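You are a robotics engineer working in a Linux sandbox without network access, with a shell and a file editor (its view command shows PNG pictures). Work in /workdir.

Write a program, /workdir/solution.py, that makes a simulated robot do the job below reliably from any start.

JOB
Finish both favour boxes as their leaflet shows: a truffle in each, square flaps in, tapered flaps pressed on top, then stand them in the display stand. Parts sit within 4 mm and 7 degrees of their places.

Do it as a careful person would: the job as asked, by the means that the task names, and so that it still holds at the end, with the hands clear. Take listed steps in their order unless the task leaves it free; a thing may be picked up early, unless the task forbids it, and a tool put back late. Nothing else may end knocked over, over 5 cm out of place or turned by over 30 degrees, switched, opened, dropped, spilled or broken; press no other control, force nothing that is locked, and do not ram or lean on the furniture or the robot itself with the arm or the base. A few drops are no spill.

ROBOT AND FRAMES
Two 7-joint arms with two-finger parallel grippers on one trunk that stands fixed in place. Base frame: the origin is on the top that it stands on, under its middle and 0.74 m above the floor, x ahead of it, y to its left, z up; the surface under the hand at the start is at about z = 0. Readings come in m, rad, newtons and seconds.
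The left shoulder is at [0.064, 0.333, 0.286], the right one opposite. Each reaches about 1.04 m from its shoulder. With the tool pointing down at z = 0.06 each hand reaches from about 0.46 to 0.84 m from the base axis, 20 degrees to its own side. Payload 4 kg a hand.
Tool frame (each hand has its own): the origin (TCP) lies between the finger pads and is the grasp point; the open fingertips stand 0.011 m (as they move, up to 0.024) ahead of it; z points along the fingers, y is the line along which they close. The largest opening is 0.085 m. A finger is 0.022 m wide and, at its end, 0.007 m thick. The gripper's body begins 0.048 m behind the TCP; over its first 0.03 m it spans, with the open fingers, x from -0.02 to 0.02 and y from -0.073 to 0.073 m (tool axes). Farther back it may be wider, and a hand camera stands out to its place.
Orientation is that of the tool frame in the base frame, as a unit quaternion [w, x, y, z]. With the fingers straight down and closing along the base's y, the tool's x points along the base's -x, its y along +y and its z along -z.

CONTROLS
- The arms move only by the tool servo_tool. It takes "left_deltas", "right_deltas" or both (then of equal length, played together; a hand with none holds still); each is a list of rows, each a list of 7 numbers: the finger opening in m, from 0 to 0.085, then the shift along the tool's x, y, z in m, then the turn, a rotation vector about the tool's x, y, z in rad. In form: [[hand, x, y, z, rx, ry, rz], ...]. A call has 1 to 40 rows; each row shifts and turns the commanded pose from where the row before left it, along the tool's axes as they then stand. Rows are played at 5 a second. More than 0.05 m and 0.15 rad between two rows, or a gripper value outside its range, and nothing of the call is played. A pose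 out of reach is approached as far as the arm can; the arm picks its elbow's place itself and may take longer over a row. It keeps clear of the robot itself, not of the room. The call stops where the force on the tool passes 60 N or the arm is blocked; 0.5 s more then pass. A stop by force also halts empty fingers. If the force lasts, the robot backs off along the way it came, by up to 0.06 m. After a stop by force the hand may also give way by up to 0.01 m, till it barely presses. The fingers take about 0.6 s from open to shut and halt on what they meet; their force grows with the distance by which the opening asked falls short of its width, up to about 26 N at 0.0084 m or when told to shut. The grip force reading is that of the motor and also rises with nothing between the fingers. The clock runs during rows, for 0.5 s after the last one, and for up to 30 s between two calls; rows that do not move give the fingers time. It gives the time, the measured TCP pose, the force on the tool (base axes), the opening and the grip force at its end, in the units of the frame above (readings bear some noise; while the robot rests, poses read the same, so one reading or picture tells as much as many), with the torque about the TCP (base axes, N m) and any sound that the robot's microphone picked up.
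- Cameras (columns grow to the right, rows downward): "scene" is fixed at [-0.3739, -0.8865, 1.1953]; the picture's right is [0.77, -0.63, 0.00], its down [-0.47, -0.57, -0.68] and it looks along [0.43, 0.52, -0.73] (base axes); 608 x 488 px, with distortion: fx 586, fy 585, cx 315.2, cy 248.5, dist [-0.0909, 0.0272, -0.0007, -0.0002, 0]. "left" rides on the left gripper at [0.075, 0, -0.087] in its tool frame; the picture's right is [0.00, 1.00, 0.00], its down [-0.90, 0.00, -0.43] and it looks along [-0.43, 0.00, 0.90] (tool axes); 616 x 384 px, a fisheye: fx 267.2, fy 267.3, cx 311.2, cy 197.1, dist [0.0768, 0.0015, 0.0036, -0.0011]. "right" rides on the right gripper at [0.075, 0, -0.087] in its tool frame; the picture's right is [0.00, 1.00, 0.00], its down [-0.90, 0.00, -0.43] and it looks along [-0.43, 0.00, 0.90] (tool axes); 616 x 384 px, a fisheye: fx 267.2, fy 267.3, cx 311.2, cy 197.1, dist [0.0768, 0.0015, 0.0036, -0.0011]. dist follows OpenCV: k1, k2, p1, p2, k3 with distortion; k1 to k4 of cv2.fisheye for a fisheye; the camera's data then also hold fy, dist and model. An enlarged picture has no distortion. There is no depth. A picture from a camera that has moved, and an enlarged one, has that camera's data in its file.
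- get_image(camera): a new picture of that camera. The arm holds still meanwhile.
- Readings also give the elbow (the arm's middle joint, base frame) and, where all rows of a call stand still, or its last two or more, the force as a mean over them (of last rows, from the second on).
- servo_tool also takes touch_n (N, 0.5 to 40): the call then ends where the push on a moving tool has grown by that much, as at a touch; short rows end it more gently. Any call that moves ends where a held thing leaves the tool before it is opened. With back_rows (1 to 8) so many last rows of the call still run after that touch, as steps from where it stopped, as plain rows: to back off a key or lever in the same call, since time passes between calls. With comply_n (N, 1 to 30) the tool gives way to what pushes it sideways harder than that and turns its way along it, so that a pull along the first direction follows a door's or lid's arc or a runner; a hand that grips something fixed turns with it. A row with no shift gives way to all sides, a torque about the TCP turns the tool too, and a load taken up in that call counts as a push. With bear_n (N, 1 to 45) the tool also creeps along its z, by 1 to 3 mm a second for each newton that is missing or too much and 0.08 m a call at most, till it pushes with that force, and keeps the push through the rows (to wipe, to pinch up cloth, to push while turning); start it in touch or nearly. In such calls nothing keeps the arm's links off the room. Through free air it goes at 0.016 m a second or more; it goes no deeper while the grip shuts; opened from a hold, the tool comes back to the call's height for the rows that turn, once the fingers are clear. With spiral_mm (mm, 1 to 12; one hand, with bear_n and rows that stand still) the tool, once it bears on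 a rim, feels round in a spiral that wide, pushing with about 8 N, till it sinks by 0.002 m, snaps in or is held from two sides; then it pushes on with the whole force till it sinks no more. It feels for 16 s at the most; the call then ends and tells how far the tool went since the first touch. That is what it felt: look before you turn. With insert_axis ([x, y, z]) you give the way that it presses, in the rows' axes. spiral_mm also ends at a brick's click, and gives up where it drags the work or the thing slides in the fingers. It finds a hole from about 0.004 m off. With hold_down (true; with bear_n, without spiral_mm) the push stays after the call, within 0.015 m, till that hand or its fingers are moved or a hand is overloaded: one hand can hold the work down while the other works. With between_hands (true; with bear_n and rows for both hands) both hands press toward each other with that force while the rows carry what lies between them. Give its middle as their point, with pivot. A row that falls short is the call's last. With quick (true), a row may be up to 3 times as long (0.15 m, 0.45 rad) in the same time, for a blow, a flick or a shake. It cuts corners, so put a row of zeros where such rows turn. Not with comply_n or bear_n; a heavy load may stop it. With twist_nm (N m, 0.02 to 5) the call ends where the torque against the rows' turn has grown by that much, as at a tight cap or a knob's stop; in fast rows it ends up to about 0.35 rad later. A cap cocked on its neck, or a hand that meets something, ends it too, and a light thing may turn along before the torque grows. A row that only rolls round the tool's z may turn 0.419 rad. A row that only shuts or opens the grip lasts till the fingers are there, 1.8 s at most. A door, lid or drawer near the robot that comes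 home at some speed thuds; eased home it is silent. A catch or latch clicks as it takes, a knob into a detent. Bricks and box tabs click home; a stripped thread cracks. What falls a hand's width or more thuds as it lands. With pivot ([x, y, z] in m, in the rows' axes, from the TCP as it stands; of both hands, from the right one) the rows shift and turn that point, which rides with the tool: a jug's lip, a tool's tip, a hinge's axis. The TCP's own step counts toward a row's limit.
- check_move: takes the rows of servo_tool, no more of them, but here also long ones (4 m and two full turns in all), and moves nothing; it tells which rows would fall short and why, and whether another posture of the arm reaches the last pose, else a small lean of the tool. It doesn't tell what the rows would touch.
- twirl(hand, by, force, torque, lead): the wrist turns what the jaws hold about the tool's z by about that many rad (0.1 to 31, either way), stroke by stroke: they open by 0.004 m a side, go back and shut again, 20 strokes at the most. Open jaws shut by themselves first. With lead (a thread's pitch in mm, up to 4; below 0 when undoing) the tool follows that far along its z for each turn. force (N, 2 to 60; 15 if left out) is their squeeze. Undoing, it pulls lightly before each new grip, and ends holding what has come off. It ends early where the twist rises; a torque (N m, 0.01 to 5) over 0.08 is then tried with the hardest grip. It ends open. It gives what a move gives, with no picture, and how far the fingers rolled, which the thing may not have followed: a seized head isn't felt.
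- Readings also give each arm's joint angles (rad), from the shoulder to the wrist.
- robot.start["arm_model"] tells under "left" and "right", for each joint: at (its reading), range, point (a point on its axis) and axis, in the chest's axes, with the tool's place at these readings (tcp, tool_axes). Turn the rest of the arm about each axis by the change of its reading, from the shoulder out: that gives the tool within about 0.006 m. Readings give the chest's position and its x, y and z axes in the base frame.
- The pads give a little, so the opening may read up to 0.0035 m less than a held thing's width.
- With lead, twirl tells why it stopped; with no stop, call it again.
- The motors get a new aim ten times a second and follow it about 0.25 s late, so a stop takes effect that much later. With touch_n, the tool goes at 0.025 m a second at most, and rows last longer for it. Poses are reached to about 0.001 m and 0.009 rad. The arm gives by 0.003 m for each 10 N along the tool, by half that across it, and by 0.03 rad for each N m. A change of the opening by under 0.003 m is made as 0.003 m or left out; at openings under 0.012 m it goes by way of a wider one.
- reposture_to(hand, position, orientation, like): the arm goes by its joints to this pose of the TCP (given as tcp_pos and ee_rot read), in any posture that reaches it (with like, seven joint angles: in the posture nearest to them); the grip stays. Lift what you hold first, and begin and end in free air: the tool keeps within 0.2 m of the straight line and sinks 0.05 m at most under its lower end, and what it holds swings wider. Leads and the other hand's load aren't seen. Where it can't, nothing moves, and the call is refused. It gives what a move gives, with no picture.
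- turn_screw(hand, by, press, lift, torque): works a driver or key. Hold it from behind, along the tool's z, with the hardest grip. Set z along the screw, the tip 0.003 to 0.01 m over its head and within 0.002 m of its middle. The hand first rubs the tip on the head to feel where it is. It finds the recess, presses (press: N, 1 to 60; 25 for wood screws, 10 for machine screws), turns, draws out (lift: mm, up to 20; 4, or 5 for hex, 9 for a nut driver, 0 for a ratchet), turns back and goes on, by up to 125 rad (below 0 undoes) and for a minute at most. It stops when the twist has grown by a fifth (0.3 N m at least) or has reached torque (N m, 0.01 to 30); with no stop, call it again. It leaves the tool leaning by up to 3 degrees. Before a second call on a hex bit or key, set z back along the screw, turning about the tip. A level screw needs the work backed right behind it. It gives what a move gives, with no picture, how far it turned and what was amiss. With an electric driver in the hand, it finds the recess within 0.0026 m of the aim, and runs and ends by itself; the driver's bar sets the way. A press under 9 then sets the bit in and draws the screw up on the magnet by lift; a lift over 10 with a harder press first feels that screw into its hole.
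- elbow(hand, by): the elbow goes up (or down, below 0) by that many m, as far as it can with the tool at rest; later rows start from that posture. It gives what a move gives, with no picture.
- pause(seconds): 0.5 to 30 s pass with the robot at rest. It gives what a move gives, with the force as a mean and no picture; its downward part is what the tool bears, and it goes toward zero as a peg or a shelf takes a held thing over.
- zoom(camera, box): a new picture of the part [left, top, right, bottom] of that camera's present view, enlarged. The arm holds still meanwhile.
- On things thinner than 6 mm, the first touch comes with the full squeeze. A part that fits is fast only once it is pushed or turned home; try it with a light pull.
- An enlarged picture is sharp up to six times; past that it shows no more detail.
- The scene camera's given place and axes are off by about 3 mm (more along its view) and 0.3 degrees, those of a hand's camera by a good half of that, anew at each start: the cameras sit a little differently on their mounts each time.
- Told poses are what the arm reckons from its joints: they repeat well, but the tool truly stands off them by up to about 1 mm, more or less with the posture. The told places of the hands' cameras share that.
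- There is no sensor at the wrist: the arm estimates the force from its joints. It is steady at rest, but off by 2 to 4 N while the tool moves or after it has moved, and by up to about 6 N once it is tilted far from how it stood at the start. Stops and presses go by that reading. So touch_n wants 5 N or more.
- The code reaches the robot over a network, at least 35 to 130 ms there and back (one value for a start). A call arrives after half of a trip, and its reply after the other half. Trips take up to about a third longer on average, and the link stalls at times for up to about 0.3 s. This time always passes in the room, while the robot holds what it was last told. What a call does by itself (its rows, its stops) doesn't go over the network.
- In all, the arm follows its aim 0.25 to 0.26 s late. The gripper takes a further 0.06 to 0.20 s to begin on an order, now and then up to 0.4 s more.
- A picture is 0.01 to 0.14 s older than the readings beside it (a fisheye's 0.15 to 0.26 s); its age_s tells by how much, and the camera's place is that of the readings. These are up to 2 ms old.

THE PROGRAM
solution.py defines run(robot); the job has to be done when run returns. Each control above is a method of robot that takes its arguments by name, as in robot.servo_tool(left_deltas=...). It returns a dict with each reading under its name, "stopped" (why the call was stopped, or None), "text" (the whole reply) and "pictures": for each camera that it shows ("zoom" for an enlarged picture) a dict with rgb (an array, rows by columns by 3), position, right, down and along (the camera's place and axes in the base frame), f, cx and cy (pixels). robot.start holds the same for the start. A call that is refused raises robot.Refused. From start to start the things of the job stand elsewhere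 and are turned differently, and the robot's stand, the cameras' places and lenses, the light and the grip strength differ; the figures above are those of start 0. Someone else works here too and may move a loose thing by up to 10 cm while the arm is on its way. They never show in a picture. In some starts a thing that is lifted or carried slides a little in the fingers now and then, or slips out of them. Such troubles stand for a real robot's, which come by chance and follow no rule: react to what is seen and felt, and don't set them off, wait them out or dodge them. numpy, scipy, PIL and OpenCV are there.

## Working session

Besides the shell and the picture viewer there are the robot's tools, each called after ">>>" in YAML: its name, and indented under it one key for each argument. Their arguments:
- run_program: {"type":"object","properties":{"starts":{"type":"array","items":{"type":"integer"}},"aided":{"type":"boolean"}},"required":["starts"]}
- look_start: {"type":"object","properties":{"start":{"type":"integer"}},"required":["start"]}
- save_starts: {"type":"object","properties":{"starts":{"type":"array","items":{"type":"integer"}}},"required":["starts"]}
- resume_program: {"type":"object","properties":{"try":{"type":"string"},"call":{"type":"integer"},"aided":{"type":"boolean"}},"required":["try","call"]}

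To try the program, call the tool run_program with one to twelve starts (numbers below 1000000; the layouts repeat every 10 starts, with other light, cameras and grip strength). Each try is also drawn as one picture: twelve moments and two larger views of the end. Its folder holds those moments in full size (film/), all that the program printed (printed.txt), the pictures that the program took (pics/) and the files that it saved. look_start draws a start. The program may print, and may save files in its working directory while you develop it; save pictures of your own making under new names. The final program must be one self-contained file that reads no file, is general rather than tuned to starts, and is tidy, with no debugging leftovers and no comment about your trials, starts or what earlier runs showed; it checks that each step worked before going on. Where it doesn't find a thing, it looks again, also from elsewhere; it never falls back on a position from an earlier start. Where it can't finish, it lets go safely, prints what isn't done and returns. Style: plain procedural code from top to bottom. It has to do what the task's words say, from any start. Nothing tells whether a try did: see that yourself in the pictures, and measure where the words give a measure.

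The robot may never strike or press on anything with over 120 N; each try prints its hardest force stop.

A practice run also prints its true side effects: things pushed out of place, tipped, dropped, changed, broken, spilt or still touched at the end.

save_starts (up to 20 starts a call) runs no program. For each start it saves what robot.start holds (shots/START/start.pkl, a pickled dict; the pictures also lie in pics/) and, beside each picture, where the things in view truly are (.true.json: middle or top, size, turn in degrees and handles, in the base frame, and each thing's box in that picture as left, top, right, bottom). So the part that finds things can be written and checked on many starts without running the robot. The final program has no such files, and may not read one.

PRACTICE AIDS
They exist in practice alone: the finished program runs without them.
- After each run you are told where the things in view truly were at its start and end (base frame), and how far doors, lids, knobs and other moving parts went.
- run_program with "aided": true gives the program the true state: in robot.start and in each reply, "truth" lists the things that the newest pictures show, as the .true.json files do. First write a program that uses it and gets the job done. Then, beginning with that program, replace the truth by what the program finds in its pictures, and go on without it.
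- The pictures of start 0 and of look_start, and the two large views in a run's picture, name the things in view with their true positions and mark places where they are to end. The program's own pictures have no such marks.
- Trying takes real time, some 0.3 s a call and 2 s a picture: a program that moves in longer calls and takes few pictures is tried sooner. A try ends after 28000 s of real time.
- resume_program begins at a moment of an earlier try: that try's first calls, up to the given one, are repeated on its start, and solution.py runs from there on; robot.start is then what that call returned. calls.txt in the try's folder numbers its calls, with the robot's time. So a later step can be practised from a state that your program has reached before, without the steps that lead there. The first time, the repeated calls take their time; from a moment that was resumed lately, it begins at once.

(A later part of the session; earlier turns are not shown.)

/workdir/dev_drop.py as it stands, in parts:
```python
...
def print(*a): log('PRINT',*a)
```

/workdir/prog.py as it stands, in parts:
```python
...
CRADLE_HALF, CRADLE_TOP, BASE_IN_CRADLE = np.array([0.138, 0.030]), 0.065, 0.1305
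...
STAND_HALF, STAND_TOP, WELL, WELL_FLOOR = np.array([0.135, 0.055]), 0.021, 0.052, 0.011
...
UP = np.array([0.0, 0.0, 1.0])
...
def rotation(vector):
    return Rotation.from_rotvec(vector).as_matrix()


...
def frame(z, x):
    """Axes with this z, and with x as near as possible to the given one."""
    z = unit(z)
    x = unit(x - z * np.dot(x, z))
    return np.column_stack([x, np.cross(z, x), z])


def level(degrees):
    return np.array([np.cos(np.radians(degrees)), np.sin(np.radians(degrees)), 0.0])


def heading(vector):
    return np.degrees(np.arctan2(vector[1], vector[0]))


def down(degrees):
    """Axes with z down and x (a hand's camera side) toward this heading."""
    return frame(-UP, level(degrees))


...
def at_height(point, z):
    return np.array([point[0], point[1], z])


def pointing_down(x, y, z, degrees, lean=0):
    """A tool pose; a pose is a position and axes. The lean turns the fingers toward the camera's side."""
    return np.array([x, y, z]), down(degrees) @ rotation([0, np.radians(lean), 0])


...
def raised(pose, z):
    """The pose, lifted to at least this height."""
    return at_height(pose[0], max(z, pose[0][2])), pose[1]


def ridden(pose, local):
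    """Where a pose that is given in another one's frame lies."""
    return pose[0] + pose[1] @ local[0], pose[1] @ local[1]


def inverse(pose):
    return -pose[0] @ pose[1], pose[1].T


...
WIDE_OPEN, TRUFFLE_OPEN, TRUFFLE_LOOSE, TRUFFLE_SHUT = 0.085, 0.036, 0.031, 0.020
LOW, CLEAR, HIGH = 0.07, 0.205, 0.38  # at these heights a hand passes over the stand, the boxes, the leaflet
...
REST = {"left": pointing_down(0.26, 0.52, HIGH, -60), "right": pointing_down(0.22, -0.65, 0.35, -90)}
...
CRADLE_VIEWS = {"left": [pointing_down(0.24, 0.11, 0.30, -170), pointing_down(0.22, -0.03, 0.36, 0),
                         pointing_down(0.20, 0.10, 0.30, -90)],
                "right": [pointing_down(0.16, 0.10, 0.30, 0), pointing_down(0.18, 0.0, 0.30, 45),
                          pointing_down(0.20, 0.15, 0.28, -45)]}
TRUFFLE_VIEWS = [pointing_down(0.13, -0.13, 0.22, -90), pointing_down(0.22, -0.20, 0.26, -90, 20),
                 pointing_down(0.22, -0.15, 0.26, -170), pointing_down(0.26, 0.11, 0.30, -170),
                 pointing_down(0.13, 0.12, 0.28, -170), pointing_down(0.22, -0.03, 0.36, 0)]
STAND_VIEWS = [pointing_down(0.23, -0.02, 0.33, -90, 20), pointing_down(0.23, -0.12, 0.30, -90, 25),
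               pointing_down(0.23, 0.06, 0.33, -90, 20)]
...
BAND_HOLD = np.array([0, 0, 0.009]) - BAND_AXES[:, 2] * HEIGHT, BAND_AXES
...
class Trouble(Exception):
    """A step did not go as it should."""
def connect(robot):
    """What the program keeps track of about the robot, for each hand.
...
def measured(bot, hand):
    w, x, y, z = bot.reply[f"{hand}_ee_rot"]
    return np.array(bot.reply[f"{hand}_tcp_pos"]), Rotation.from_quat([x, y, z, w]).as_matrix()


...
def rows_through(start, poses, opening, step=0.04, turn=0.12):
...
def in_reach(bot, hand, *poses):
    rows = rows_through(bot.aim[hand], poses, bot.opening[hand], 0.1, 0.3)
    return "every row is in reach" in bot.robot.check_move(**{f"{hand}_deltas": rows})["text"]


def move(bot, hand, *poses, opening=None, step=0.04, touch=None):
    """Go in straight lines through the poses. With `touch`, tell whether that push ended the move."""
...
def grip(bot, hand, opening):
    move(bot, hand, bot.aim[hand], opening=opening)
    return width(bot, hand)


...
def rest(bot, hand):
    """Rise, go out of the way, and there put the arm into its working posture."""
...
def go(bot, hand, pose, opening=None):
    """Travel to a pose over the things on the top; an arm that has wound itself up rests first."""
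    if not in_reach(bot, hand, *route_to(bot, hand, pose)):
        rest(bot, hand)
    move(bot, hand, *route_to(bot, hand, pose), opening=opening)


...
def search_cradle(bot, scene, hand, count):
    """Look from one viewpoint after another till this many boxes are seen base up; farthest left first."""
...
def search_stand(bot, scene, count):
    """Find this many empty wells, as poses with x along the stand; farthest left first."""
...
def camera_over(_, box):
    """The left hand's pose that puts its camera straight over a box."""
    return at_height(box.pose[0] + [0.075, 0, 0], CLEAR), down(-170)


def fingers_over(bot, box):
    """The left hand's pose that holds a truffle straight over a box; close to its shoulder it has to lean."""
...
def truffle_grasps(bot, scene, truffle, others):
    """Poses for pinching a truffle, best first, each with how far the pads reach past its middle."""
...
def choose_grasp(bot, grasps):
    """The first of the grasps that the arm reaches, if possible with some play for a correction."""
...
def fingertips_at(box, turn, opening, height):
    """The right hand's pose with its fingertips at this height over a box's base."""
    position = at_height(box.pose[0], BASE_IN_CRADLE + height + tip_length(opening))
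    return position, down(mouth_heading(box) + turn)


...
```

View /workdir/v.png

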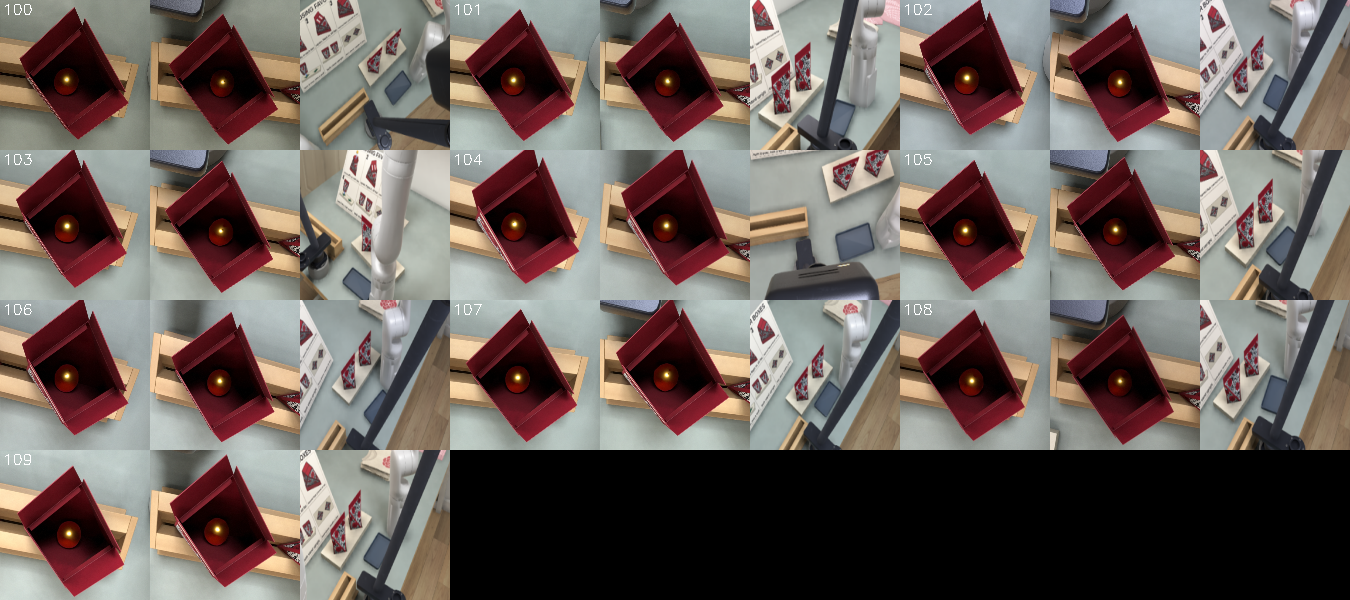

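```bash
cd /workdir && cat > e7.py <<'P'


# ---- reach map
def run(robot):
    bot=connect(robot); out=open('log.txt','w')
    P=lambda *a:__import__('builtins').print(*a,file=out,flush=True)
    rest(bot,'right'); rest(bot,'left')
    go(bot,'left',STAND_VIEWS[0])
    P('wells: rows y, columns x 0.16..0.31; each cell yaw -105,-90,-75')
    for y in (0.04,-0.02,-0.33,-0.36,-0.39,-0.42,-0.45):
        line=''
        for x in (0.16,0.21,0.26,0.31):
            for yaw in (-105,-90,-75):
                m,a=np.array([x,y,WELL_FLOOR]),frame(UP,level(yaw)); T=lambda p:ridden((p,a),inverse(BAND_HOLD))
                line+='.' if in_reach(bot,'left',T(m+a@[-.04,0,.06]),T(m+a@[-.025,0,.025]),T(m+.02*UP),T(m-.012*UP),raised(T(m),0.22)) else 'X'
            line+=' '
        P(y,line)
    go(bot,'left',CRADLE_VIEWS['left'][0])
    P('boxes left: camera_over, fingers_over; columns x 0.08..0.20')
    for y in (-0.02,0.02,0.19,0.21,0.23,0.25,0.27):
        line=''
        for x in (0.08,0.10,0.12,0.15,0.20):
            b=SimpleNamespace(pose=(np.array([x,y,BASE_IN_CRADLE]),down(-90)))
            line+='.' if in_reach(bot,'left',camera_over(bot,b)) else 'X'
            p=fingers_over(bot,b)
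            line+='.' if in_reach(bot,'left',raised(p,CLEAR),p,(p[0]-0.04*UP,p[1])) else 'X'
            line+=' '
        P(y,line)
    rest(bot,'left'); go(bot,'right',CRADLE_VIEWS['right'][0])
    P('boxes right: squares, tapers for yaw -105, -75')
    for y in (-0.02,0.02,0.19,0.21,0.23,0.25,0.27):
        line=''
        for x in (0.08,0.10,0.12,0.15,0.20):
            for yaw in (-105,-75):
                b=SimpleNamespace(pose=(np.array([x,y,BASE_IN_CRADLE]),down(yaw)))
                for f in (across_squares,across_tapers):
                    p=f(bot,b)
                    line+='.' if in_reach(bot,'right',raised(p,CLEAR),(p[0]-0.08*UP,p[1]),raised(p,0.28)) else 'X'
            line+=' '
        P(y,line)
P
cat prog.py e7.py > solution.py; grep -H -E "slipped|left the tool" runs/0[01]*/log.txt runs/020*/log.txt | grep -v "^runs/018\|^runs/017" | cut -c1-130
```

```text
runs/013_start29/log.txt:48 t102 l [137.    9.1 205. ] F [-0.4 -1.2 -1.1] w20.0 g0 [ 1.5  0.2  0.3  2.  -0.1  0.9 -0.6] head pan, 
runs/013_start29/log.txt:PRINT Trying again: the left hand stopped short (stopped in row 13 (left hand): the held thing left the t
runs/014_start33/log.txt:29 t54 l [  67.9 -167.4  131.2] F [ 0.1 -1.  -1.2] w20.0 g0 [ 1.2  0.7 -0.6  1.6  0.4  1.  -0.8] stopped 
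runs/014_start33/log.txt:PRINT Trying again: the left hand stopped short (stopped in row 7 (left hand): the held thing left the to
runs/014_start37/log.txt:57 t94 l [123.1 -76.5 204.7] F [ 0.5 -1.  -0.4] w18.9 g0 [ 0.8  0.5 -0.8  1.8  0.3  1.  -1.4] heard: thud
runs/014_start37/log.txt:PRINT Trying again: the left hand stopped short (stopped in row 9 (left hand): the held thing left the to
runs/016_start20/log.txt:PRINT Trying again: the held thing slipped out of the fingers.
runs/016_start20/log.txt:PRINT Trying again: the held thing slipped out of the fingers.
runs/016_start20/log.txt:PRINT Trying again: the held thing slipped out of the fingers.
runs/016_start21/log.txt:PRINT Trying again: the held thing slipped out of the fingers.
runs/016_start21/log.txt:PRINT Trying again: the held thing slipped out of the fingers.
runs/016_start21/log.txt:PRINT Trying again: the held thing slipped out of the fingers.
runs/016_start23/log.txt:PRINT Trying again: the held thing slipped out of the fingers.
runs/016_start23/log.txt:PRINT Trying again: the held thing slipped out of the fingers.
runs/016_start23/log.txt:PRINT Trying again: the held thing slipped out of the fingers.
runs/016_start24/log.txt:PRINT Trying again: the held thing slipped out of the fingers.
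runs/016_start24/log.txt:PRINT Trying again: the held thing slipped out of the fingers.
runs/016_start24/log.txt:PRINT Trying again: the held thing slipped out of the fingers.
runs/016_start25/log.txt:PRINT Trying again: the held thing slipped out of the fingers.
runs/016_start25/log.txt:PRINT Trying again: the held thing slipped out of the fingers.
runs/016_start25/log.txt:PRINT Trying again: the held thing slipped out of the fingers.
runs/016_start26/log.txt:PRINT Trying again: the held thing slipped out of the fingers.
runs/019_start54/log.txt:39 t72 l [269.4 143.2  69. ] F [-2.4  0.2  0.2] w19.6 g0 [ 0.3  0.5 -0.5  2.4  0.6  0.4 -0.5] stopped in 
runs/019_start54/log.txt:PRINT Trying again: the held thing slipped out of the fingers.
```

>>> run_program:
  starts: [0]
  aided: true

```text
start 0: the program ran to its end; ended at 83 s after 370 calls; force stops 0; side effects: none; picture: runs/022_start0/film.png
truly, at the start (base frame, m): display stand middle [0.209, -0.188, 0.011], turned -84.0 degrees; favour box middle [0.11, 0.181, 0.07], turned -87.0 degrees; wrapped truffle middle [0.079, -0.161, 0.015], turned -96.0 degrees; favour box middle [0.116, 0.051, 0.07], turned -87.0 degrees; wrapped truffle middle [0.041, -0.249, 0.015], turned 18.0 degrees; folded cream t-shirt middle [0.312, -0.655, 0.031], turned -89.0 degrees; folded cream t-shirt middle [0.315, -0.651, 0.01], turned -91.0 degrees; favour box leaflet middle [0.412, 0.061, 0.133], turned -89.0 degrees; second favour box back square flap middle [0.135, 0.035, 0.143], turned to 6.0 degrees (shut 90.0, open 6.0); second favour box back tapered flap middle [0.136, 0.072, 0.143], turned to -15.0 degrees (shut 90.0, open -15.0); second favour box front tapered flap middle [0.098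, 0.03, 0.144], turned to -16.0 degrees (shut 90.0, open -16.0); second favour box front square flap middle [0.1, 0.067, 0.144], turned to 5.0 degrees (shut 90.0, open 5.0); first favour box back square flap middle [0.129, 0.165, 0.143], turned to 6.0 degrees (shut 90.0, open 6.0); first favour box front tapered flap middle [0.093, 0.16, 0.144], turned to -16.0 degrees (shut 90.0, open -16.0); first favour box back tapered flap middle [0.131, 0.202, 0.143], turned to -15.0 degrees (shut 90.0, open -15.0); first favour box front square flap middle [0.094, 0.197, 0.144], turned to 5.0 degrees (shut 90.0, open 5.0)
truly, at the end (base frame, m): display stand middle [0.209, -0.188, 0.011], turned -84.0 degrees; favour box middle [0.11, 0.181, 0.07], turned -87.0 degrees; wrapped truffle middle [0.079, -0.161, 0.015], turned -96.0 degrees; favour box middle [0.116, 0.051, 0.07], turned -87.0 degrees; wrapped truffle middle [0.041, -0.249, 0.015], turned 18.0 degrees; second favour box back tapered flap middle [0.136, 0.072, 0.143], turned to -15.0 degrees (shut 90.0, open -15.0); second favour box front square flap middle [0.1, 0.067, 0.144], turned to 5.0 degrees (shut 90.0, open 5.0); second favour box back square flap middle [0.135, 0.035, 0.143], turned to 6.0 degrees (shut 90.0, open 6.0); first favour box back square flap middle [0.129, 0.165, 0.143], turned to 6.0 degrees (shut 90.0, open 6.0); first favour box front tapered flap middle [0.093, 0.16, 0.144], turned to -16.0 degrees (shut 90.0, open -16.0); second favour box front tapered flap middle [0.098, 0.03, 0.144], turned to -16.0 degrees (shut 90.0, open -16.0); first favour box back tapered flap middle [0.131, 0.202, 0.143], turned to -15.0 degrees (shut 90.0, open -15.0); first favour box front square flap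 middle [0.094, 0.197, 0.144], turned to 5.0 degrees (shut 90.0, open 5.0); box cradle middle [0.112, 0.116, 0.029], turned -87.0 degrees; favour box leaflet middle [0.412, 0.061, 0.133], turned -89.0 degrees; truffle tray middle [0.059, -0.193, 0.006], turned -84.0 degrees
truly, parts that move: second favour box back square flap turns from 90 (shut) to 6 (open) degrees: 6 at the start, 6 to 6 on the way, 6 at the end; second favour box back tapered flap turns from 90 (shut) to -15 (open) degrees: -15 at the start, -15 to -15 on the way, -15 at the end; second favour box front tapered flap turns from 90 (shut) to -16 (open) degrees: -16 at the start, -16 to -16 on the way, -16 at the end; second favour box front square flap turns from 90 (shut) to 5 (open) degrees: 5 at the start, 5 to 5 on the way, 5 at the end; first favour box back square flap turns from 90 (shut) to 6 (open) degrees: 6 at the start, 6 to 6 on the way, 6 at the end; first favour box front tapered flap turns from 90 (shut) to -16 (open) degrees: -16 at the start, -16 to -16 on the way, -16 at the end; first favour box back tapered flap turns from 90 (shut) to -15 (open) degrees: -15 at the start, -15 to -15 on the way, -15 at the end; first favour box front square flap turns from 90 (shut) to 5 (open) degrees: 5 at the start, 5 to 5 on the way, 5 at the end
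```

```bash
cd /workdir && cp final_v1.py solution.py && cat runs/022_start0/log.txt
```

```text
wells: rows y, columns x 0.16..0.31; each cell yaw -105,-90,-75
0.04 ... ... ... ... 
-0.02 ... ... ... ... 
-0.33 XXX ... ... ... 
-0.36 XXX ... ... ... 
-0.39 XXX ... ... ... 
-0.42 XXX ... ... ... 
-0.45 XXX ... X.. XXX 
boxes left: camera_over, fingers_over; columns x 0.08..0.20
-0.02 .. .. .. .. .. 
0.02 .. .. .. .. .. 
0.19 .. .. .. .. .. 
0.21 .. .. .. .. .. 
0.23 .. .. .. .. .. 
0.25 .. .. .. .. .. 
0.27 .X .. .. .. .. 
boxes right: squares, tapers for yaw -105, -75
-0.02 .... .... .... .... .... 
0.02 .... .... .... .... .... 
0.19 ..X. .... .... .... .... 
0.21 X.X. X.X. X... .... .... 
0.23 XXXX XXXX XXXX X.X. .... 
0.25 XXXX XXXX XXXX XXXX .... 
0.27 XXXX XXXX XXXX XXXX .... 
```

```bash
cd /workdir && cat > e7.py <<'P'


# ---- reach map
def run(robot):
    bot=connect(robot); out=open('log.txt','w')
    P=lambda *a:__import__('builtins').print(*a,file=out,flush=True)
    def why(hand,*poses):
        rows = rows_through(bot.aim[hand], poses, bot.opening[hand], 0.1, 0.3)
        return bot.robot.check_move(**{f"{hand}_deltas": rows})["text"]
    rest(bot,'right'); rest(bot,'left')
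    go(bot,'left',STAND_VIEWS[0])
    for y in (-0.27,-0.30,-0.33,-0.38):
        line=''
        for x in (0.15,0.16,0.17,0.18,0.19,0.20):
            for yaw in (-105,-90,-75):
                m,a=np.array([x,y,WELL_FLOOR]),frame(UP,level(yaw)); T=lambda p:ridden((p,a),inverse(BAND_HOLD))
                w=why('left',T(m+a@[-.04,0,.06]),T(m+a@[-.025,0,.025]),T(m+.02*UP),T(m-.012*UP),raised(T(m),0.22))
                line+='.' if 'every row' in w else 'X'
                if (x,y,yaw)==(0.16,-0.33,-90): P(w)
            line+=' '
        P(y,line)
    rest(bot,'left'); go(bot,'right',CRADLE_VIEWS['right'][0])
    for y in (0.21,0.23,0.25):
        for f in (across_squares,across_tapers):
            b=SimpleNamespace(pose=(np.array([0.11,y,BASE_IN_CRADLE]),down(-90)))
            p=f(bot,b)
            P(y,f.__name__,why('right',raised(p,CLEAR),(p[0]-0.08*UP,p[1]),raised(p,0.28))[:420])
    P(bot.reply['left_joint angles'],bot.reply['right_joint angles'])
    P(robot.start['arm_model']['left'])
P
cat prog.py e7.py > solution.py
```

```text
(no output)
```

>>> run_program:
  starts: [0]
  aided: true

```text
start 0: the program ran to its end; ended at 45 s after 91 calls; force stops 0; side effects: none; picture: runs/023_start0/film.png
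truly, at the start (base frame, m): display stand middle [0.209, -0.188, 0.011], turned -84.0 degrees; favour box middle [0.11, 0.181, 0.07], turned -87.0 degrees; wrapped truffle middle [0.079, -0.161, 0.015], turned -96.0 degrees; favour box middle [0.116, 0.051, 0.07], turned -87.0 degrees; wrapped truffle middle [0.041, -0.249, 0.015], turned 18.0 degrees; folded cream t-shirt middle [0.312, -0.655, 0.031], turned -89.0 degrees; folded cream t-shirt middle [0.315, -0.651, 0.01], turned -91.0 degrees; favour box leaflet middle [0.412, 0.061, 0.133], turned -89.0 degrees; second favour box back square flap middle [0.135, 0.035, 0.143], turned to 6.0 degrees (shut 90.0, open 6.0); second favour box back tapered flap middle [0.136, 0.072, 0.143], turned to -15.0 degrees (shut 90.0, open -15.0); second favour box front tapered flap middle [0.098, 0.03, 0.144], turned to -16.0 degrees (shut 90.0, open -16.0); second favour box front square flap middle [0.1, 0.067, 0.144], turned to 5.0 degrees (shut 90.0, open 5.0); first favour box back square flap middle [0.129, 0.165, 0.143], turned to 6.0 degrees (shut 90.0, open 6.0); first favour box front tapered flap middle [0.093, 0.16, 0.144], turned to -16.0 degrees (shut 90.0, open -16.0); first favour box back tapered flap middle [0.131, 0.202, 0.143], turned to -15.0 degrees (shut 90.0, open -15.0); first favour box front square flap middle [0.094, 0.197, 0.144], turned to 5.0 degrees (shut 90.0, open 5.0)
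truly, at the end (base frame, m): display stand middle [0.209, -0.188, 0.011], turned -84.0 degrees; favour box middle [0.11, 0.181, 0.07], turned -87.0 degrees; wrapped truffle middle [0.079, -0.161, 0.015], turned -96.0 degrees; favour box middle [0.116, 0.051, 0.07], turned -87.0 degrees; wrapped truffle middle [0.041, -0.249, 0.015], turned 18.0 degrees; second favour box back tapered flap middle [0.136, 0.072, 0.143], turned to -15.0 degrees (shut 90.0, open -15.0); second favour box front square flap middle [0.1, 0.067, 0.144], turned to 5.0 degrees (shut 90.0, open 5.0); second favour box back square flap middle [0.135, 0.035, 0.143], turned to 6.0 degrees (shut 90.0, open 6.0); first favour box back square flap middle [0.129, 0.165, 0.143], turned to 6.0 degrees (shut 90.0, open 6.0); first favour box front tapered flap middle [0.093, 0.16, 0.144], turned to -16.0 degrees (shut 90.0, open -16.0); second favour box front tapered flap middle [0.098, 0.03, 0.144], turned to -16.0 degrees (shut 90.0, open -16.0); first favour box back tapered flap middle [0.131, 0.202, 0.143], turned to -15.0 degrees (shut 90.0, open -15.0); first favour box front square flap middle [0.094, 0.197, 0.144], turned to 5.0 degrees (shut 90.0, open 5.0); box cradle middle [0.112, 0.116, 0.029], turned -87.0 degrees; favour box leaflet middle [0.412, 0.061, 0.133], turned -89.0 degrees; truffle tray middle [0.059, -0.193, 0.006], turned -84.0 degrees
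truly, parts that move: second favour box back square flap turns from 90 (shut) to 6 (open) degrees: 6 at the start, 6 to 6 on the way, 6 at the end; second favour box back tapered flap turns from 90 (shut) to -15 (open) degrees: -15 at the start, -15 to -15 on the way, -15 at the end; second favour box front tapered flap turns from 90 (shut) to -16 (open) degrees: -16 at the start, -16 to -16 on the way, -16 at the end; second favour box front square flap turns from 90 (shut) to 5 (open) degrees: 5 at the start, 5 to 5 on the way, 5 at the end; first favour box back square flap turns from 90 (shut) to 6 (open) degrees: 6 at the start, 6 to 6 on the way, 6 at the end; first favour box front tapered flap turns from 90 (shut) to -16 (open) degrees: -16 at the start, -16 to -16 on the way, -16 at the end; first favour box back tapered flap turns from 90 (shut) to -15 (open) degrees: -15 at the start, -15 to -15 on the way, -15 at the end; first favour box front square flap turns from 90 (shut) to 5 (open) degrees: 5 at the start, 5 to 5 on the way, 5 at the end
```

```bash
cd /workdir && cp final_v1.py solution.py && cat runs/023_start0/log.txt
```

```text
-0.27 .XX ..X ..X ... ... ... 
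-0.3 XXX XXX .XX .XX ..X ... 
left hand would fall short: row 4, 5, 6, 7, 8 (row 4: the arm would meet the other arm; short by 0.011 m and 0.0 rad; no clear posture reaches the last pose from here)
-0.33 XXX XXX XXX XXX .XX ... 
-0.38 XXX XXX XXX XXX .XX ..X 
0.21 across_squares right hand would fall short: row 3, 5, 6 (row 3: the arm would meet the other arm; short by 0.003 m and 0.017 rad; another posture of the arm reaches the last pose)
0.21 across_tapers every row is in reach
0.23 across_squares right hand would fall short: row 3, 4, 5, 6 (row 3: the arm would meet the other arm; short by 0.034 m and 0.157 rad; no clear posture reaches the last pose from here)
0.23 across_tapers right hand would fall short: row 3, 4, 5, 6 (row 3: the arm would meet the other arm; short by 0.014 m and 0.07 rad; another posture of the arm reaches the last pose)
0.25 across_squares right hand would fall short: row 3, 4, 5, 6 (row 3: the arm would meet the other arm; short by 0.056 m and 0.227 rad; no clear posture reaches the last pose from here)
0.25 across_tapers right hand would fall short: row 3, 4, 5, 6 (row 3: the arm would meet the other arm; short by 0.033 m and 0.14 rad; another posture of the arm reaches the last pose)
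[-0.616, -0.094, 0.131, 1.714, 0.014, 1.524, 1.791] [0.714, 0.503, -1.0, 1.457, 0.415, 1.408, -1.719]
{'at': [0.93061, 0.47892, 0.02286, 1.08176, -0.0103, 1.5783, 2.23367], 'range': [[-3.05433, 3.05433], [-2.19911, 2.19911], [-3.05433, 3.05433], [0.03491, 2.53073], [-3.05433, 3.05433], [-2.04204, 2.04204], [-3.05433, 3.05433]], 'point': [[0.06, 0.33, -0.1283], [0.0643, 0.3332, 0.0], [0.1273, 0.2593, 0.1867], [0.1802, 0.1776, 0.3734], [0.3031, 0.0091, 0.3755], [0.3679, -0.0746, 0.3765], [0.3681, -0.0751, 0.2091]], 'axis': [[0.0, 0.0, -1.0], [0.8019, 0.5974, 0.0], [0.2753, -0.3695, 0.8875], [0.7896, 0.6136, 0.0106], [0.6135, -0.7896, 0.0102], [0.7897, 0.6135, 0.0002], [0.0018, -0.0019, -1.0]], 'slides': [False, False, False, False, False, False, False], 'tcp': [0.3683, -0.0753, 0.067], 'tool_axes': [[-1.0, 0.0024, -0.0018], [0.0024, 1.0, -0.0019], [0.0018, -0.0019, -1.0]]}
```

```bash
cd /workdir && cat > e7.py <<'P'


# ---- reach map
def run(robot):
    bot=connect(robot); out=open('log.txt','w')
    P=lambda *a:__import__('builtins').print(*a,file=out,flush=True)
    def limit(test,lo,hi):
        for _ in range(5):
            mid=(lo+hi)/2
            if test(mid): lo=mid
            else: hi=mid
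        return round(lo*1000)
    rest(bot,'right'); rest(bot,'left')
    def boxlim(x,turn,lean=0,way=0):
        def test(y):
            b=SimpleNamespace(pose=(np.array([x,y,BASE_IN_CRADLE]),down(-90)))
            p=fingertips_at(b,turn,0.04,0)
            R=rotation(np.cross(UP,level(way))*np.radians(lean))
            p=p[0],R@p[1]
            return in_reach(bot,'right',(p[0]+0.06*UP,p[1]),p,raised(p,0.28))
        return limit(test,0.17,0.298)
    go(bot,'right',CRADLE_VIEWS['right'][0])
    P('lean along tool x, squares',[boxlim(0.11,135,l,-135) for l in (0,5,10,20)])
    P('lean along tool y, squares',[boxlim(0.11,135,l,-45) for l in (5,10,20)])
    P('lean along tool x, tapers',[boxlim(0.11,45,l,-45) for l in (0,5,10,20)])
    P('flipped squares',boxlim(0.11,-45))
    for pose in (pointing_down(0.12,0.58,HIGH,-30),pointing_down(0.03,0.60,HIGH,0),pointing_down(-0.05,0.58,HIGH,20)):
        move(bot,'left',pose)
        P(bot.reply['left_joint angles'],[boxlim(x,t) for x in (0.11,0.15) for t in (135,45)])
    move(bot,'left',pointing_down(0.12,0.58,HIGH,-30),REST['left'],pointing_down(0.35,0.40,HIGH,-80))
    P(bot.reply['left_joint angles'],[boxlim(x,t) for x in (0.11,0.15) for t in (135,45)])
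    move(bot,'left',REST['left'])
    rest(bot,'right')
    go(bot,'left',STAND_VIEWS[0])
    def welllim(y,yaw,lean=0):
        def test(x):
            m,a=np.array([-x,y,WELL_FLOOR]),frame(UP,level(yaw)); T=lambda p:ridden((p,a),inverse(BAND_HOLD))
            return in_reach(bot,'left',T(m+a@[-.04,0,.06]),T(m+a@[-.025,0,.025]),T(m+.02*UP),T(m-.012*UP),raised(T(m),0.22))
        return -limit(test,-0.23,-0.134)
    for pose in (REST['right'],pointing_down(0.30,-0.58,0.35,-70),pointing_down(0.1,-0.68,0.35,-100),pointing_down(-0.05,-0.66,0.35,-120)):
        move(bot,'right',pose)
        P(bot.reply['right_joint angles'],[welllim(y,yaw) for y in (-0.33,-0.37) for yaw in (-100,-80)])
P
cat prog.py e7.py > solution.py
```

```text
(no output)
```

>>> run_program:
  starts: [0]
  aided: true

```text
start 0: the program ran to its end; ended at 82 s after 242 calls; force stops 0; side effects: none; picture: runs/024_start0/film.png
truly, at the start (base frame, m): display stand middle [0.209, -0.188, 0.011], turned -84.0 degrees; favour box middle [0.11, 0.181, 0.07], turned -87.0 degrees; wrapped truffle middle [0.079, -0.161, 0.015], turned -96.0 degrees; favour box middle [0.116, 0.051, 0.07], turned -87.0 degrees; wrapped truffle middle [0.041, -0.249, 0.015], turned 18.0 degrees; folded cream t-shirt middle [0.312, -0.655, 0.031], turned -89.0 degrees; folded cream t-shirt middle [0.315, -0.651, 0.01], turned -91.0 degrees; favour box leaflet middle [0.412, 0.061, 0.133], turned -89.0 degrees; second favour box back square flap middle [0.135, 0.035, 0.143], turned to 6.0 degrees (shut 90.0, open 6.0); second favour box back tapered flap middle [0.136, 0.072, 0.143], turned to -15.0 degrees (shut 90.0, open -15.0); second favour box front tapered flap middle [0.098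, 0.03, 0.144], turned to -16.0 degrees (shut 90.0, open -16.0); second favour box front square flap middle [0.1, 0.067, 0.144], turned to 5.0 degrees (shut 90.0, open 5.0); first favour box back square flap middle [0.129, 0.165, 0.143], turned to 6.0 degrees (shut 90.0, open 6.0); first favour box front tapered flap middle [0.093, 0.16, 0.144], turned to -16.0 degrees (shut 90.0, open -16.0); first favour box back tapered flap middle [0.131, 0.202, 0.143], turned to -15.0 degrees (shut 90.0, open -15.0); first favour box front square flap middle [0.094, 0.197, 0.144], turned to 5.0 degrees (shut 90.0, open 5.0)
truly, at the end (base frame, m): display stand middle [0.209, -0.188, 0.011], turned -84.0 degrees; favour box middle [0.11, 0.181, 0.07], turned -87.0 degrees; wrapped truffle middle [0.079, -0.161, 0.015], turned -96.0 degrees; favour box middle [0.116, 0.051, 0.07], turned -87.0 degrees; wrapped truffle middle [0.041, -0.249, 0.015], turned 18.0 degrees; second favour box back square flap middle [0.135, 0.035, 0.143], turned to 6.0 degrees (shut 90.0, open 6.0); second favour box back tapered flap middle [0.136, 0.072, 0.143], turned to -15.0 degrees (shut 90.0, open -15.0); second favour box front tapered flap middle [0.098, 0.03, 0.144], turned to -16.0 degrees (shut 90.0, open -16.0); second favour box front square flap middle [0.1, 0.067, 0.144], turned to 5.0 degrees (shut 90.0, open 5.0); first favour box back square flap middle [0.129, 0.165, 0.143], turned to 6.0 degrees (shut 90.0, open 6.0); first favour box front tapered flap middle [0.093, 0.16, 0.144], turned to -16.0 degrees (shut 90.0, open -16.0); first favour box back tapered flap middle [0.131, 0.202, 0.143], turned to -15.0 degrees (shut 90.0, open -15.0); favour box leaflet middle [0.412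, 0.061, 0.133], turned -89.0 degrees; first favour box front square flap middle [0.094, 0.197, 0.144], turned to 5.0 degrees (shut 90.0, open 5.0); box cradle middle [0.112, 0.116, 0.029], turned -87.0 degrees; truffle tray middle [0.059, -0.193, 0.006], turned -84.0 degrees
truly, parts that move: second favour box back square flap turns from 90 (shut) to 6 (open) degrees: 6 at the start, 6 to 6 on the way, 6 at the end; second favour box back tapered flap turns from 90 (shut) to -15 (open) degrees: -15 at the start, -15 to -15 on the way, -15 at the end; second favour box front tapered flap turns from 90 (shut) to -16 (open) degrees: -16 at the start, -16 to -16 on the way, -16 at the end; second favour box front square flap turns from 90 (shut) to 5 (open) degrees: 5 at the start, 5 to 5 on the way, 5 at the end; first favour box back square flap turns from 90 (shut) to 6 (open) degrees: 6 at the start, 6 to 6 on the way, 6 at the end; first favour box front tapered flap turns from 90 (shut) to -16 (open) degrees: -16 at the start, -16 to -16 on the way, -16 at the end; first favour box back tapered flap turns from 90 (shut) to -15 (open) degrees: -15 at the start, -15 to -15 on the way, -15 at the end; first favour box front square flap turns from 90 (shut) to 5 (open) degrees: 5 at the start, 5 to 5 on the way, 5 at the end
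```

```bash
cd /workdir && cp final_v1.py solution.py && cat runs/024_start0/log.txt
```

```text
lean along tool x, squares [202, 206, 210, 214]
lean along tool y, squares [206, 210, 214]
lean along tool x, tapers [214, 222, 230, 250]
flipped squares 170
[-0.89, -0.161, 0.372, 1.761, 0.052, 1.529, 1.78] [206, 218, 218, 246]
[-1.047, -0.138, 0.546, 1.735, 0.068, 1.525, 1.585] [210, 222, 218, 246]
[-1.168, -0.157, 0.696, 1.735, 0.096, 1.531, 1.506] [210, 222, 218, 246]
[-0.38, -0.033, -0.136, 1.656, -0.002, 1.517, 1.641] [202, 214, 218, 246]
[-0.867, 0.103, 0.276, 1.614, -0.03, 1.424, -0.422] [191, 197, 188, 203]
[-0.691, 0.079, 0.129, 1.637, -0.01, 1.422, -0.405] [191, 197, 188, 200]
[-1.038, 0.091, 0.473, 1.634, -0.042, 1.426, -0.232] [194, 200, 188, 203]
[-1.276, 0.084, 0.695, 1.655, -0.061, 1.422, -0.117] [194, 200, 191, 203]
```

```bash
cd /workdir && cat > e7.py <<'P'


# ---- reach map
def run(robot):
    bot=connect(robot); out=open('log.txt','w')
    P=lambda *a:__import__('builtins').print(*a,file=out,flush=True)
    def limit(test,lo,hi):
        for _ in range(5):
            mid=(lo+hi)/2
            if test(mid): lo=mid
            else: hi=mid
        return round(lo*1000)
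    rest(bot,'right'); rest(bot,'left')
    def boxlim(x,turn,lean=0,way=0):
        def test(y):
            b=SimpleNamespace(pose=(np.array([x,y,BASE_IN_CRADLE]),down(-90)))
            p=fingertips_at(b,turn,0.04,0)
            R=rotation(np.cross(UP,level(way))*np.radians(lean))
            p=p[0],R@p[1]
            return in_reach(bot,'right',(p[0]+0.06*UP,p[1]),p)
        return limit(test,0.17,0.298)
    go(bot,'right',CRADLE_VIEWS['right'][0])
    for o in (0.085,0.064,0.04):
        grip(bot,'right',o)
        P(o,[boxlim(x,t) for x in (0.11,0.15) for t in (135,45)])
    grip(bot,'right',0.064)
    P('twist',[boxlim(0.11,t) for t in (125,145,155)])
    position, axes = REST['left']
    x, y, z, w = Rotation.from_matrix(axes).as_quat().tolist()
    for q1 in (-1.2,-1.9):
        bot.reply = bot.robot.reposture_to(hand='left', position=position.tolist(), orientation=[w, x, y, z],like=[q1,-0.15,-0.6-q1,1.77,0,1.53,1.8])
        bot.aim['left']=measured(bot,'left')
        P(bot.reply['left_joint angles'],[boxlim(x,t) for x in (0.11,0.15) for t in (135,45)])
    rest(bot,'right')
    go(bot,'left',STAND_VIEWS[0])
    def welllim(y,yaw,lean=0):
        def test(x):
            m,a=np.array([-x,y,WELL_FLOOR]),frame(UP,level(yaw)); T=lambda p:ridden((p,a),inverse(BAND_HOLD))
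            return in_reach(bot,'left',T(m+a@[-.04,0,.06]),T(m+a@[-.025,0,.025]),T(m+.02*UP),T(m-.012*UP),raised(T(m),0.22))
        return -limit(test,-0.23,-0.134)
    for o in (0.085,0.03,0.002):
        grip(bot,'left',o)
        P(o,bot.reply['left_joint angles'],[welllim(y,yaw) for y in (-0.33,-0.37) for yaw in (-100,-80)])
P
cat prog.py e7.py > solution.py
```

```text
(no output)
```

>>> run_program:
  starts: [0]
  aided: true

```text
start 0: the program ran to its end; ended at 69 s after 197 calls; force stops 0; side effects: none; picture: runs/025_start0/film.png
truly, at the start (base frame, m): display stand middle [0.209, -0.188, 0.011], turned -84.0 degrees; favour box middle [0.11, 0.181, 0.07], turned -87.0 degrees; wrapped truffle middle [0.079, -0.161, 0.015], turned -96.0 degrees; favour box middle [0.116, 0.051, 0.07], turned -87.0 degrees; wrapped truffle middle [0.041, -0.249, 0.015], turned 18.0 degrees; folded cream t-shirt middle [0.312, -0.655, 0.031], turned -89.0 degrees; folded cream t-shirt middle [0.315, -0.651, 0.01], turned -91.0 degrees; favour box leaflet middle [0.412, 0.061, 0.133], turned -89.0 degrees; second favour box back square flap middle [0.135, 0.035, 0.143], turned to 6.0 degrees (shut 90.0, open 6.0); second favour box back tapered flap middle [0.136, 0.072, 0.143], turned to -15.0 degrees (shut 90.0, open -15.0); second favour box front tapered flap middle [0.098, 0.03, 0.144], turned to -16.0 degrees (shut 90.0, open -16.0); second favour box front square flap middle [0.1, 0.067, 0.144], turned to 5.0 degrees (shut 90.0, open 5.0); first favour box back square flap middle [0.129, 0.165, 0.143], turned to 6.0 degrees (shut 90.0, open 6.0); first favour box front tapered flap middle [0.093, 0.16, 0.144], turned to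 -16.0 degrees (shut 90.0, open -16.0); first favour box back tapered flap middle [0.131, 0.202, 0.143], turned to -15.0 degrees (shut 90.0, open -15.0); first favour box front square flap middle [0.094, 0.197, 0.144], turned to 5.0 degrees (shut 90.0, open 5.0)
truly, at the end (base frame, m): display stand middle [0.209, -0.188, 0.011], turned -84.0 degrees; favour box middle [0.11, 0.181, 0.07], turned -87.0 degrees; wrapped truffle middle [0.079, -0.161, 0.015], turned -96.0 degrees; favour box middle [0.116, 0.051, 0.07], turned -87.0 degrees; wrapped truffle middle [0.041, -0.249, 0.015], turned 18.0 degrees; second favour box back square flap middle [0.135, 0.035, 0.143], turned to 6.0 degrees (shut 90.0, open 6.0); second favour box back tapered flap middle [0.136, 0.072, 0.143], turned to -15.0 degrees (shut 90.0, open -15.0); second favour box front tapered flap middle [0.098, 0.03, 0.144], turned to -16.0 degrees (shut 90.0, open -16.0); second favour box front square flap middle [0.1, 0.067, 0.144], turned to 5.0 degrees (shut 90.0, open 5.0); first favour box back square flap middle [0.129, 0.165, 0.143], turned to 6.0 degrees (shut 90.0, open 6.0); first favour box front tapered flap middle [0.093, 0.16, 0.144], turned to -16.0 degrees (shut 90.0, open -16.0); first favour box back tapered flap middle [0.131, 0.202, 0.143], turned to -15.0 degrees (shut 90.0, open -15.0); favour box leaflet middle [0.412, 0.061, 0.133], turned -89.0 degrees; first favour box front square flap middle [0.094, 0.197, 0.144], turned to 5.0 degrees (shut 90.0, open 5.0); folded cream t-shirt middle [0.312, -0.655, 0.031], turned -89.0 degrees; folded cream t-shirt middle [0.315, -0.651, 0.01], turned -91.0 degrees
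truly, parts that move: second favour box back square flap turns from 90 (shut) to 6 (open) degrees: 6 at the start, 6 to 6 on the way, 6 at the end; second favour box back tapered flap turns from 90 (shut) to -15 (open) degrees: -15 at the start, -15 to -15 on the way, -15 at the end; second favour box front tapered flap turns from 90 (shut) to -16 (open) degrees: -16 at the start, -16 to -16 on the way, -16 at the end; second favour box front square flap turns from 90 (shut) to 5 (open) degrees: 5 at the start, 5 to 5 on the way, 5 at the end; first favour box back square flap turns from 90 (shut) to 6 (open) degrees: 6 at the start, 6 to 6 on the way, 6 at the end; first favour box front tapered flap turns from 90 (shut) to -16 (open) degrees: -16 at the start, -16 to -16 on the way, -16 at the end; first favour box back tapered flap turns from 90 (shut) to -15 (open) degrees: -15 at the start, -15 to -15 on the way, -15 at the end; first favour box front square flap turns from 90 (shut) to 5 (open) degrees: 5 at the start, 5 to 5 on the way, 5 at the end
```

```bash
cd /workdir && cp final_v1.py solution.py && cat runs/025_start0/log.txt
```

```text
0.085 [206, 218, 222, 246]
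0.064 [206, 214, 226, 246]
0.04 [210, 214, 230, 246]
twist [202, 202, 190]
[-0.606, -0.094, 0.138, 1.714, 0.016, 1.524, 1.792] [206, 214, 226, 246]
[-0.606, -0.094, 0.138, 1.714, 0.016, 1.524, 1.792] [206, 214, 226, 246]
0.085 [0.03, 0.017, -0.927, 1.834, -0.215, 1.016, 0.703] [191, 197, 188, 203]
0.03 [0.03, 0.017, -0.927, 1.834, -0.215, 1.016, 0.703] [185, 194, 182, 197]
0.002 [0.03, 0.017, -0.927, 1.834, -0.215, 1.016, 0.703] [179, 188, 179, 194]
```

```bash
cd /workdir && cat > e7.py <<'P'


# ---- reach map for truffles
def run(robot):
    bot=connect(robot); out=open('log.txt','w')
    P=lambda *a:__import__('builtins').print(*a,file=out,flush=True)
    scene = SimpleNamespace(boxes=[], wells=[], tray=None, failed_pinches=[], stages=["open"])
    rest(bot,'right'); rest(bot,'left')
    search_stand(bot,scene,2); search_cradle(bot,scene,'left',2)
    go(bot,'left',TRUFFLE_VIEWS[0],TRUFFLE_OPEN)
    real=bot.robot; cnt=[0]
    class C:
        def check_move(s,**k):
            cnt[0]+=1
            if cnt[0]>60: raise Trouble('many')
            return real.check_move(**k)
    bot.robot=C()
    for tx,ty,yaw in ((0.035,-0.195,-90),(0.035,-0.21,-80),(0.06,-0.215,-95),(0.04,-0.17,-100),(0.11,-0.2,-90)):
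        scene.tray=np.array([tx,ty,0.009]),frame(UP,level(yaw))
        P('tray',tx,ty,yaw)
        for a in (-0.054,-0.03,0.03,0.054):
            line=''
            for c in (-0.024,0,0.024):
                t=at_height(scene.tray[0]+scene.tray[1]@[a,c,0],0.015); cnt[0]=0
                g=truffle_grasps(bot,scene,t,[])
                try:
                    pose,d=choose_grasp(bot,g); r=f'd{d*1000:.0f} h{heading(pose[1][:,0]):.0f} l{np.degrees(np.arcsin(pose[1][2,0])):.0f}'
                except Trouble as e: r='FAIL'
                line+=f'({t[0]*1000:.0f},{t[1]*1000:.0f}) n{len(g)} c{cnt[0]} {r} | '
            P(line)
P
cat prog.py e7.py > solution.py
```

```text
(no output)
```

>>> run_program:
  starts: [0]
  aided: true

```text
start 0: the program ran to its end; ended at 111 s after 89 calls; force stops 0; side effects: none; picture: runs/026_start0/film.png
truly, at the start (base frame, m): display stand middle [0.209, -0.188, 0.011], turned -84.0 degrees; favour box middle [0.11, 0.181, 0.07], turned -87.0 degrees; wrapped truffle middle [0.079, -0.161, 0.015], turned -96.0 degrees; favour box middle [0.116, 0.051, 0.07], turned -87.0 degrees; wrapped truffle middle [0.041, -0.249, 0.015], turned 18.0 degrees; folded cream t-shirt middle [0.312, -0.655, 0.031], turned -89.0 degrees; folded cream t-shirt middle [0.315, -0.651, 0.01], turned -91.0 degrees; favour box leaflet middle [0.412, 0.061, 0.133], turned -89.0 degrees; second favour box back square flap middle [0.135, 0.035, 0.143], turned to 6.0 degrees (shut 90.0, open 6.0); second favour box back tapered flap middle [0.136, 0.072, 0.143], turned to -15.0 degrees (shut 90.0, open -15.0); second favour box front tapered flap middle [0.098, 0.03, 0.144], turned to -16.0 degrees (shut 90.0,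 open -16.0); second favour box front square flap middle [0.1, 0.067, 0.144], turned to 5.0 degrees (shut 90.0, open 5.0); first favour box back square flap middle [0.129, 0.165, 0.143], turned to 6.0 degrees (shut 90.0, open 6.0); first favour box front tapered flap middle [0.093, 0.16, 0.144], turned to -16.0 degrees (shut 90.0, open -16.0); first favour box back tapered flap middle [0.131, 0.202, 0.143], turned to -15.0 degrees (shut 90.0, open -15.0); first favour box front square flap middle [0.094, 0.197, 0.144], turned to 5.0 degrees (shut 90.0, open 5.0)
truly, at the end (base frame, m): display stand middle [0.209, -0.188, 0.011], turned -84.0 degrees; favour box middle [0.11, 0.181, 0.07], turned -87.0 degrees; wrapped truffle middle [0.079, -0.161, 0.015], turned -96.0 degrees; favour box middle [0.116, 0.051, 0.07], turned -87.0 degrees; wrapped truffle middle [0.041, -0.249, 0.015], turned 18.0 degrees; second favour box front tapered flap middle [0.098, 0.03, 0.144], turned to -16.0 degrees (shut 90.0, open -16.0); second favour box back square flap middle [0.135, 0.035, 0.143], turned to 6.0 degrees (shut 90.0, open 6.0); second favour box front square flap middle [0.1, 0.067, 0.144], turned to 5.0 degrees (shut 90.0, open 5.0); second favour box back tapered flap middle [0.136, 0.072, 0.143], turned to -15.0 degrees (shut 90.0, open -15.0); truffle tray middle [0.059, -0.193, 0.006], turned -84.0 degrees; first favour box front tapered flap middle [0.093, 0.16, 0.144], turned to -16.0 degrees (shut 90.0, open -16.0); first favour box back square flap middle [0.129, 0.165, 0.143], turned to 6.0 degrees (shut 90.0, open 6.0); box cradle middle [0.112, 0.116, 0.029], turned -87.0 degrees; folded cream t-shirt middle [0.312, -0.655, 0.031], turned -89.0 degrees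; first favour box front square flap middle [0.094, 0.197, 0.144], turned to 5.0 degrees (shut 90.0, open 5.0); first favour box back tapered flap middle [0.131, 0.202, 0.143], turned to -15.0 degrees (shut 90.0, open -15.0)
truly, parts that move: second favour box back square flap turns from 90 (shut) to 6 (open) degrees: 6 at the start, 6 to 6 on the way, 6 at the end; second favour box back tapered flap turns from 90 (shut) to -15 (open) degrees: -15 at the start, -15 to -15 on the way, -15 at the end; second favour box front tapered flap turns from 90 (shut) to -16 (open) degrees: -16 at the start, -16 to -16 on the way, -16 at the end; second favour box front square flap turns from 90 (shut) to 5 (open) degrees: 5 at the start, 5 to 5 on the way, 5 at the end; first favour box back square flap turns from 90 (shut) to 6 (open) degrees: 6 at the start, 6 to 6 on the way, 6 at the end; first favour box front tapered flap turns from 90 (shut) to -16 (open) degrees: -16 at the start, -16 to -16 on the way, -16 at the end; first favour box back tapered flap turns from 90 (shut) to -15 (open) degrees: -15 at the start, -15 to -15 on the way, -15 at the end; first favour box front square flap turns from 90 (shut) to 5 (open) degrees: 5 at the start, 5 to 5 on the way, 5 at the end
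```

```bash
cd /workdir && cp final_v1.py solution.py && cat runs/026_start0/log.txt
```

```text
tray 0.035 -0.195 -90
(11,-141) n230 c1 d2 h-105 l0 | (35,-141) n220 c1 d7 h-90 l5 | (59,-141) n223 c1 d2 h-120 l0 | 
(11,-165) n214 c1 d7 h-180 l0 | (35,-165) n216 c1 d8 h-150 l0 | (59,-165) n206 c1 d7 h-180 l0 | 
(11,-225) n84 c1 d7 h-180 l-25 | (35,-225) n75 c1 d7 h-90 l35 | (59,-225) n62 c1 d5 h-15 l40 | 
(11,-249) n48 c1 d0 h-90 l40 | (35,-249) n32 c1 d7 h-90 l45 | (59,-249) n31 c1 d-1 h-90 l45 | 
tray 0.035 -0.21 -80
(2,-161) n221 c1 d2 h-120 l0 | (26,-157) n220 c1 d7 h-75 l10 | (49,-153) n217 c1 d2 h-150 l0 | 
(6,-185) n203 c1 d7 h-165 l-5 | (30,-180) n199 c1 d8 h-165 l0 | (53,-176) n201 c1 d7 h-165 l5 | 
(17,-244) n52 c3 d3 h-180 l-35 | (40,-240) n48 c1 d7 h-90 l40 | (64,-235) n50 c1 d7 h-165 l45 | 
(21,-267) n23 c4 d-1 h-90 l45 | (44,-263) n15 c1 d6 h-90 l45 | (68,-259) n22 c1 d-1 h-90 l45 | 
tray 0.06 -0.215 -95
(41,-159) n217 c1 d2 h-150 l0 | (65,-161) n209 c1 d7 h-90 l10 | (89,-163) n215 c1 d2 h-30 l0 | 
(39,-183) n192 c1 d7 h-180 l-5 | (63,-185) n184 c1 d7 h-90 l15 | (87,-187) n181 c1 d7 h0 l-5 | 
(33,-243) n39 c3 d7 h-180 l-40 | (57,-245) n39 c1 d7 h-90 l45 | (81,-247) n42 c2 d3 h-165 l45 | 
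(31,-267) n17 c3 d-1 h-90 l45 | (55,-269) n10 c1 d6 h-90 l45 | (79,-271) n13 c4 d-1 h-105 l45 | 
tray 0.04 -0.17 -100
(26,-113) n231 c1 d2 h-90 l0 | (49,-117) n220 c1 d7 h-105 l5 | (73,-121) n219 c1 d2 h-90 l0 | 
(22,-136) n231 c1 d7 h-15 l5 | (45,-140) n222 c1 d8 h-120 l0 | (69,-145) n218 c1 d7 h-15 l-5 | 
(11,-195) n190 c1 d7 h-15 l20 | (35,-200) n166 c1 d7 h-105 l20 | (58,-204) n127 c1 d6 h-15 l30 | 
(7,-219) n107 c1 d1 h-180 l-20 | (31,-223) n81 c1 d6 h-105 l30 | (54,-227) n57 c1 d0 h-90 l35 | 
tray 0.11 -0.2 -90
(86,-146) n215 c1 d2 h-60 l0 | (110,-146) n221 c1 d7 h-90 l5 | (134,-146) n83 c1 d2 h-165 l0 | 
(86,-170) n205 c1 d7 h-180 l0 | (110,-170) n200 c1 d8 h-45 l0 | (134,-170) n99 c1 d7 h-180 l0 | 
(86,-230) n66 c1 d5 h-165 l35 | (110,-230) n87 c1 d8 h30 l-10 | (134,-230) n69 c1 d7 h0 l-10 | 
(86,-254) n37 c1 d0 h30 l-30 | (110,-254) n52 c1 d7 h-90 l40 | (134,-254) n48 c1 d1 h30 l-15 | 
```

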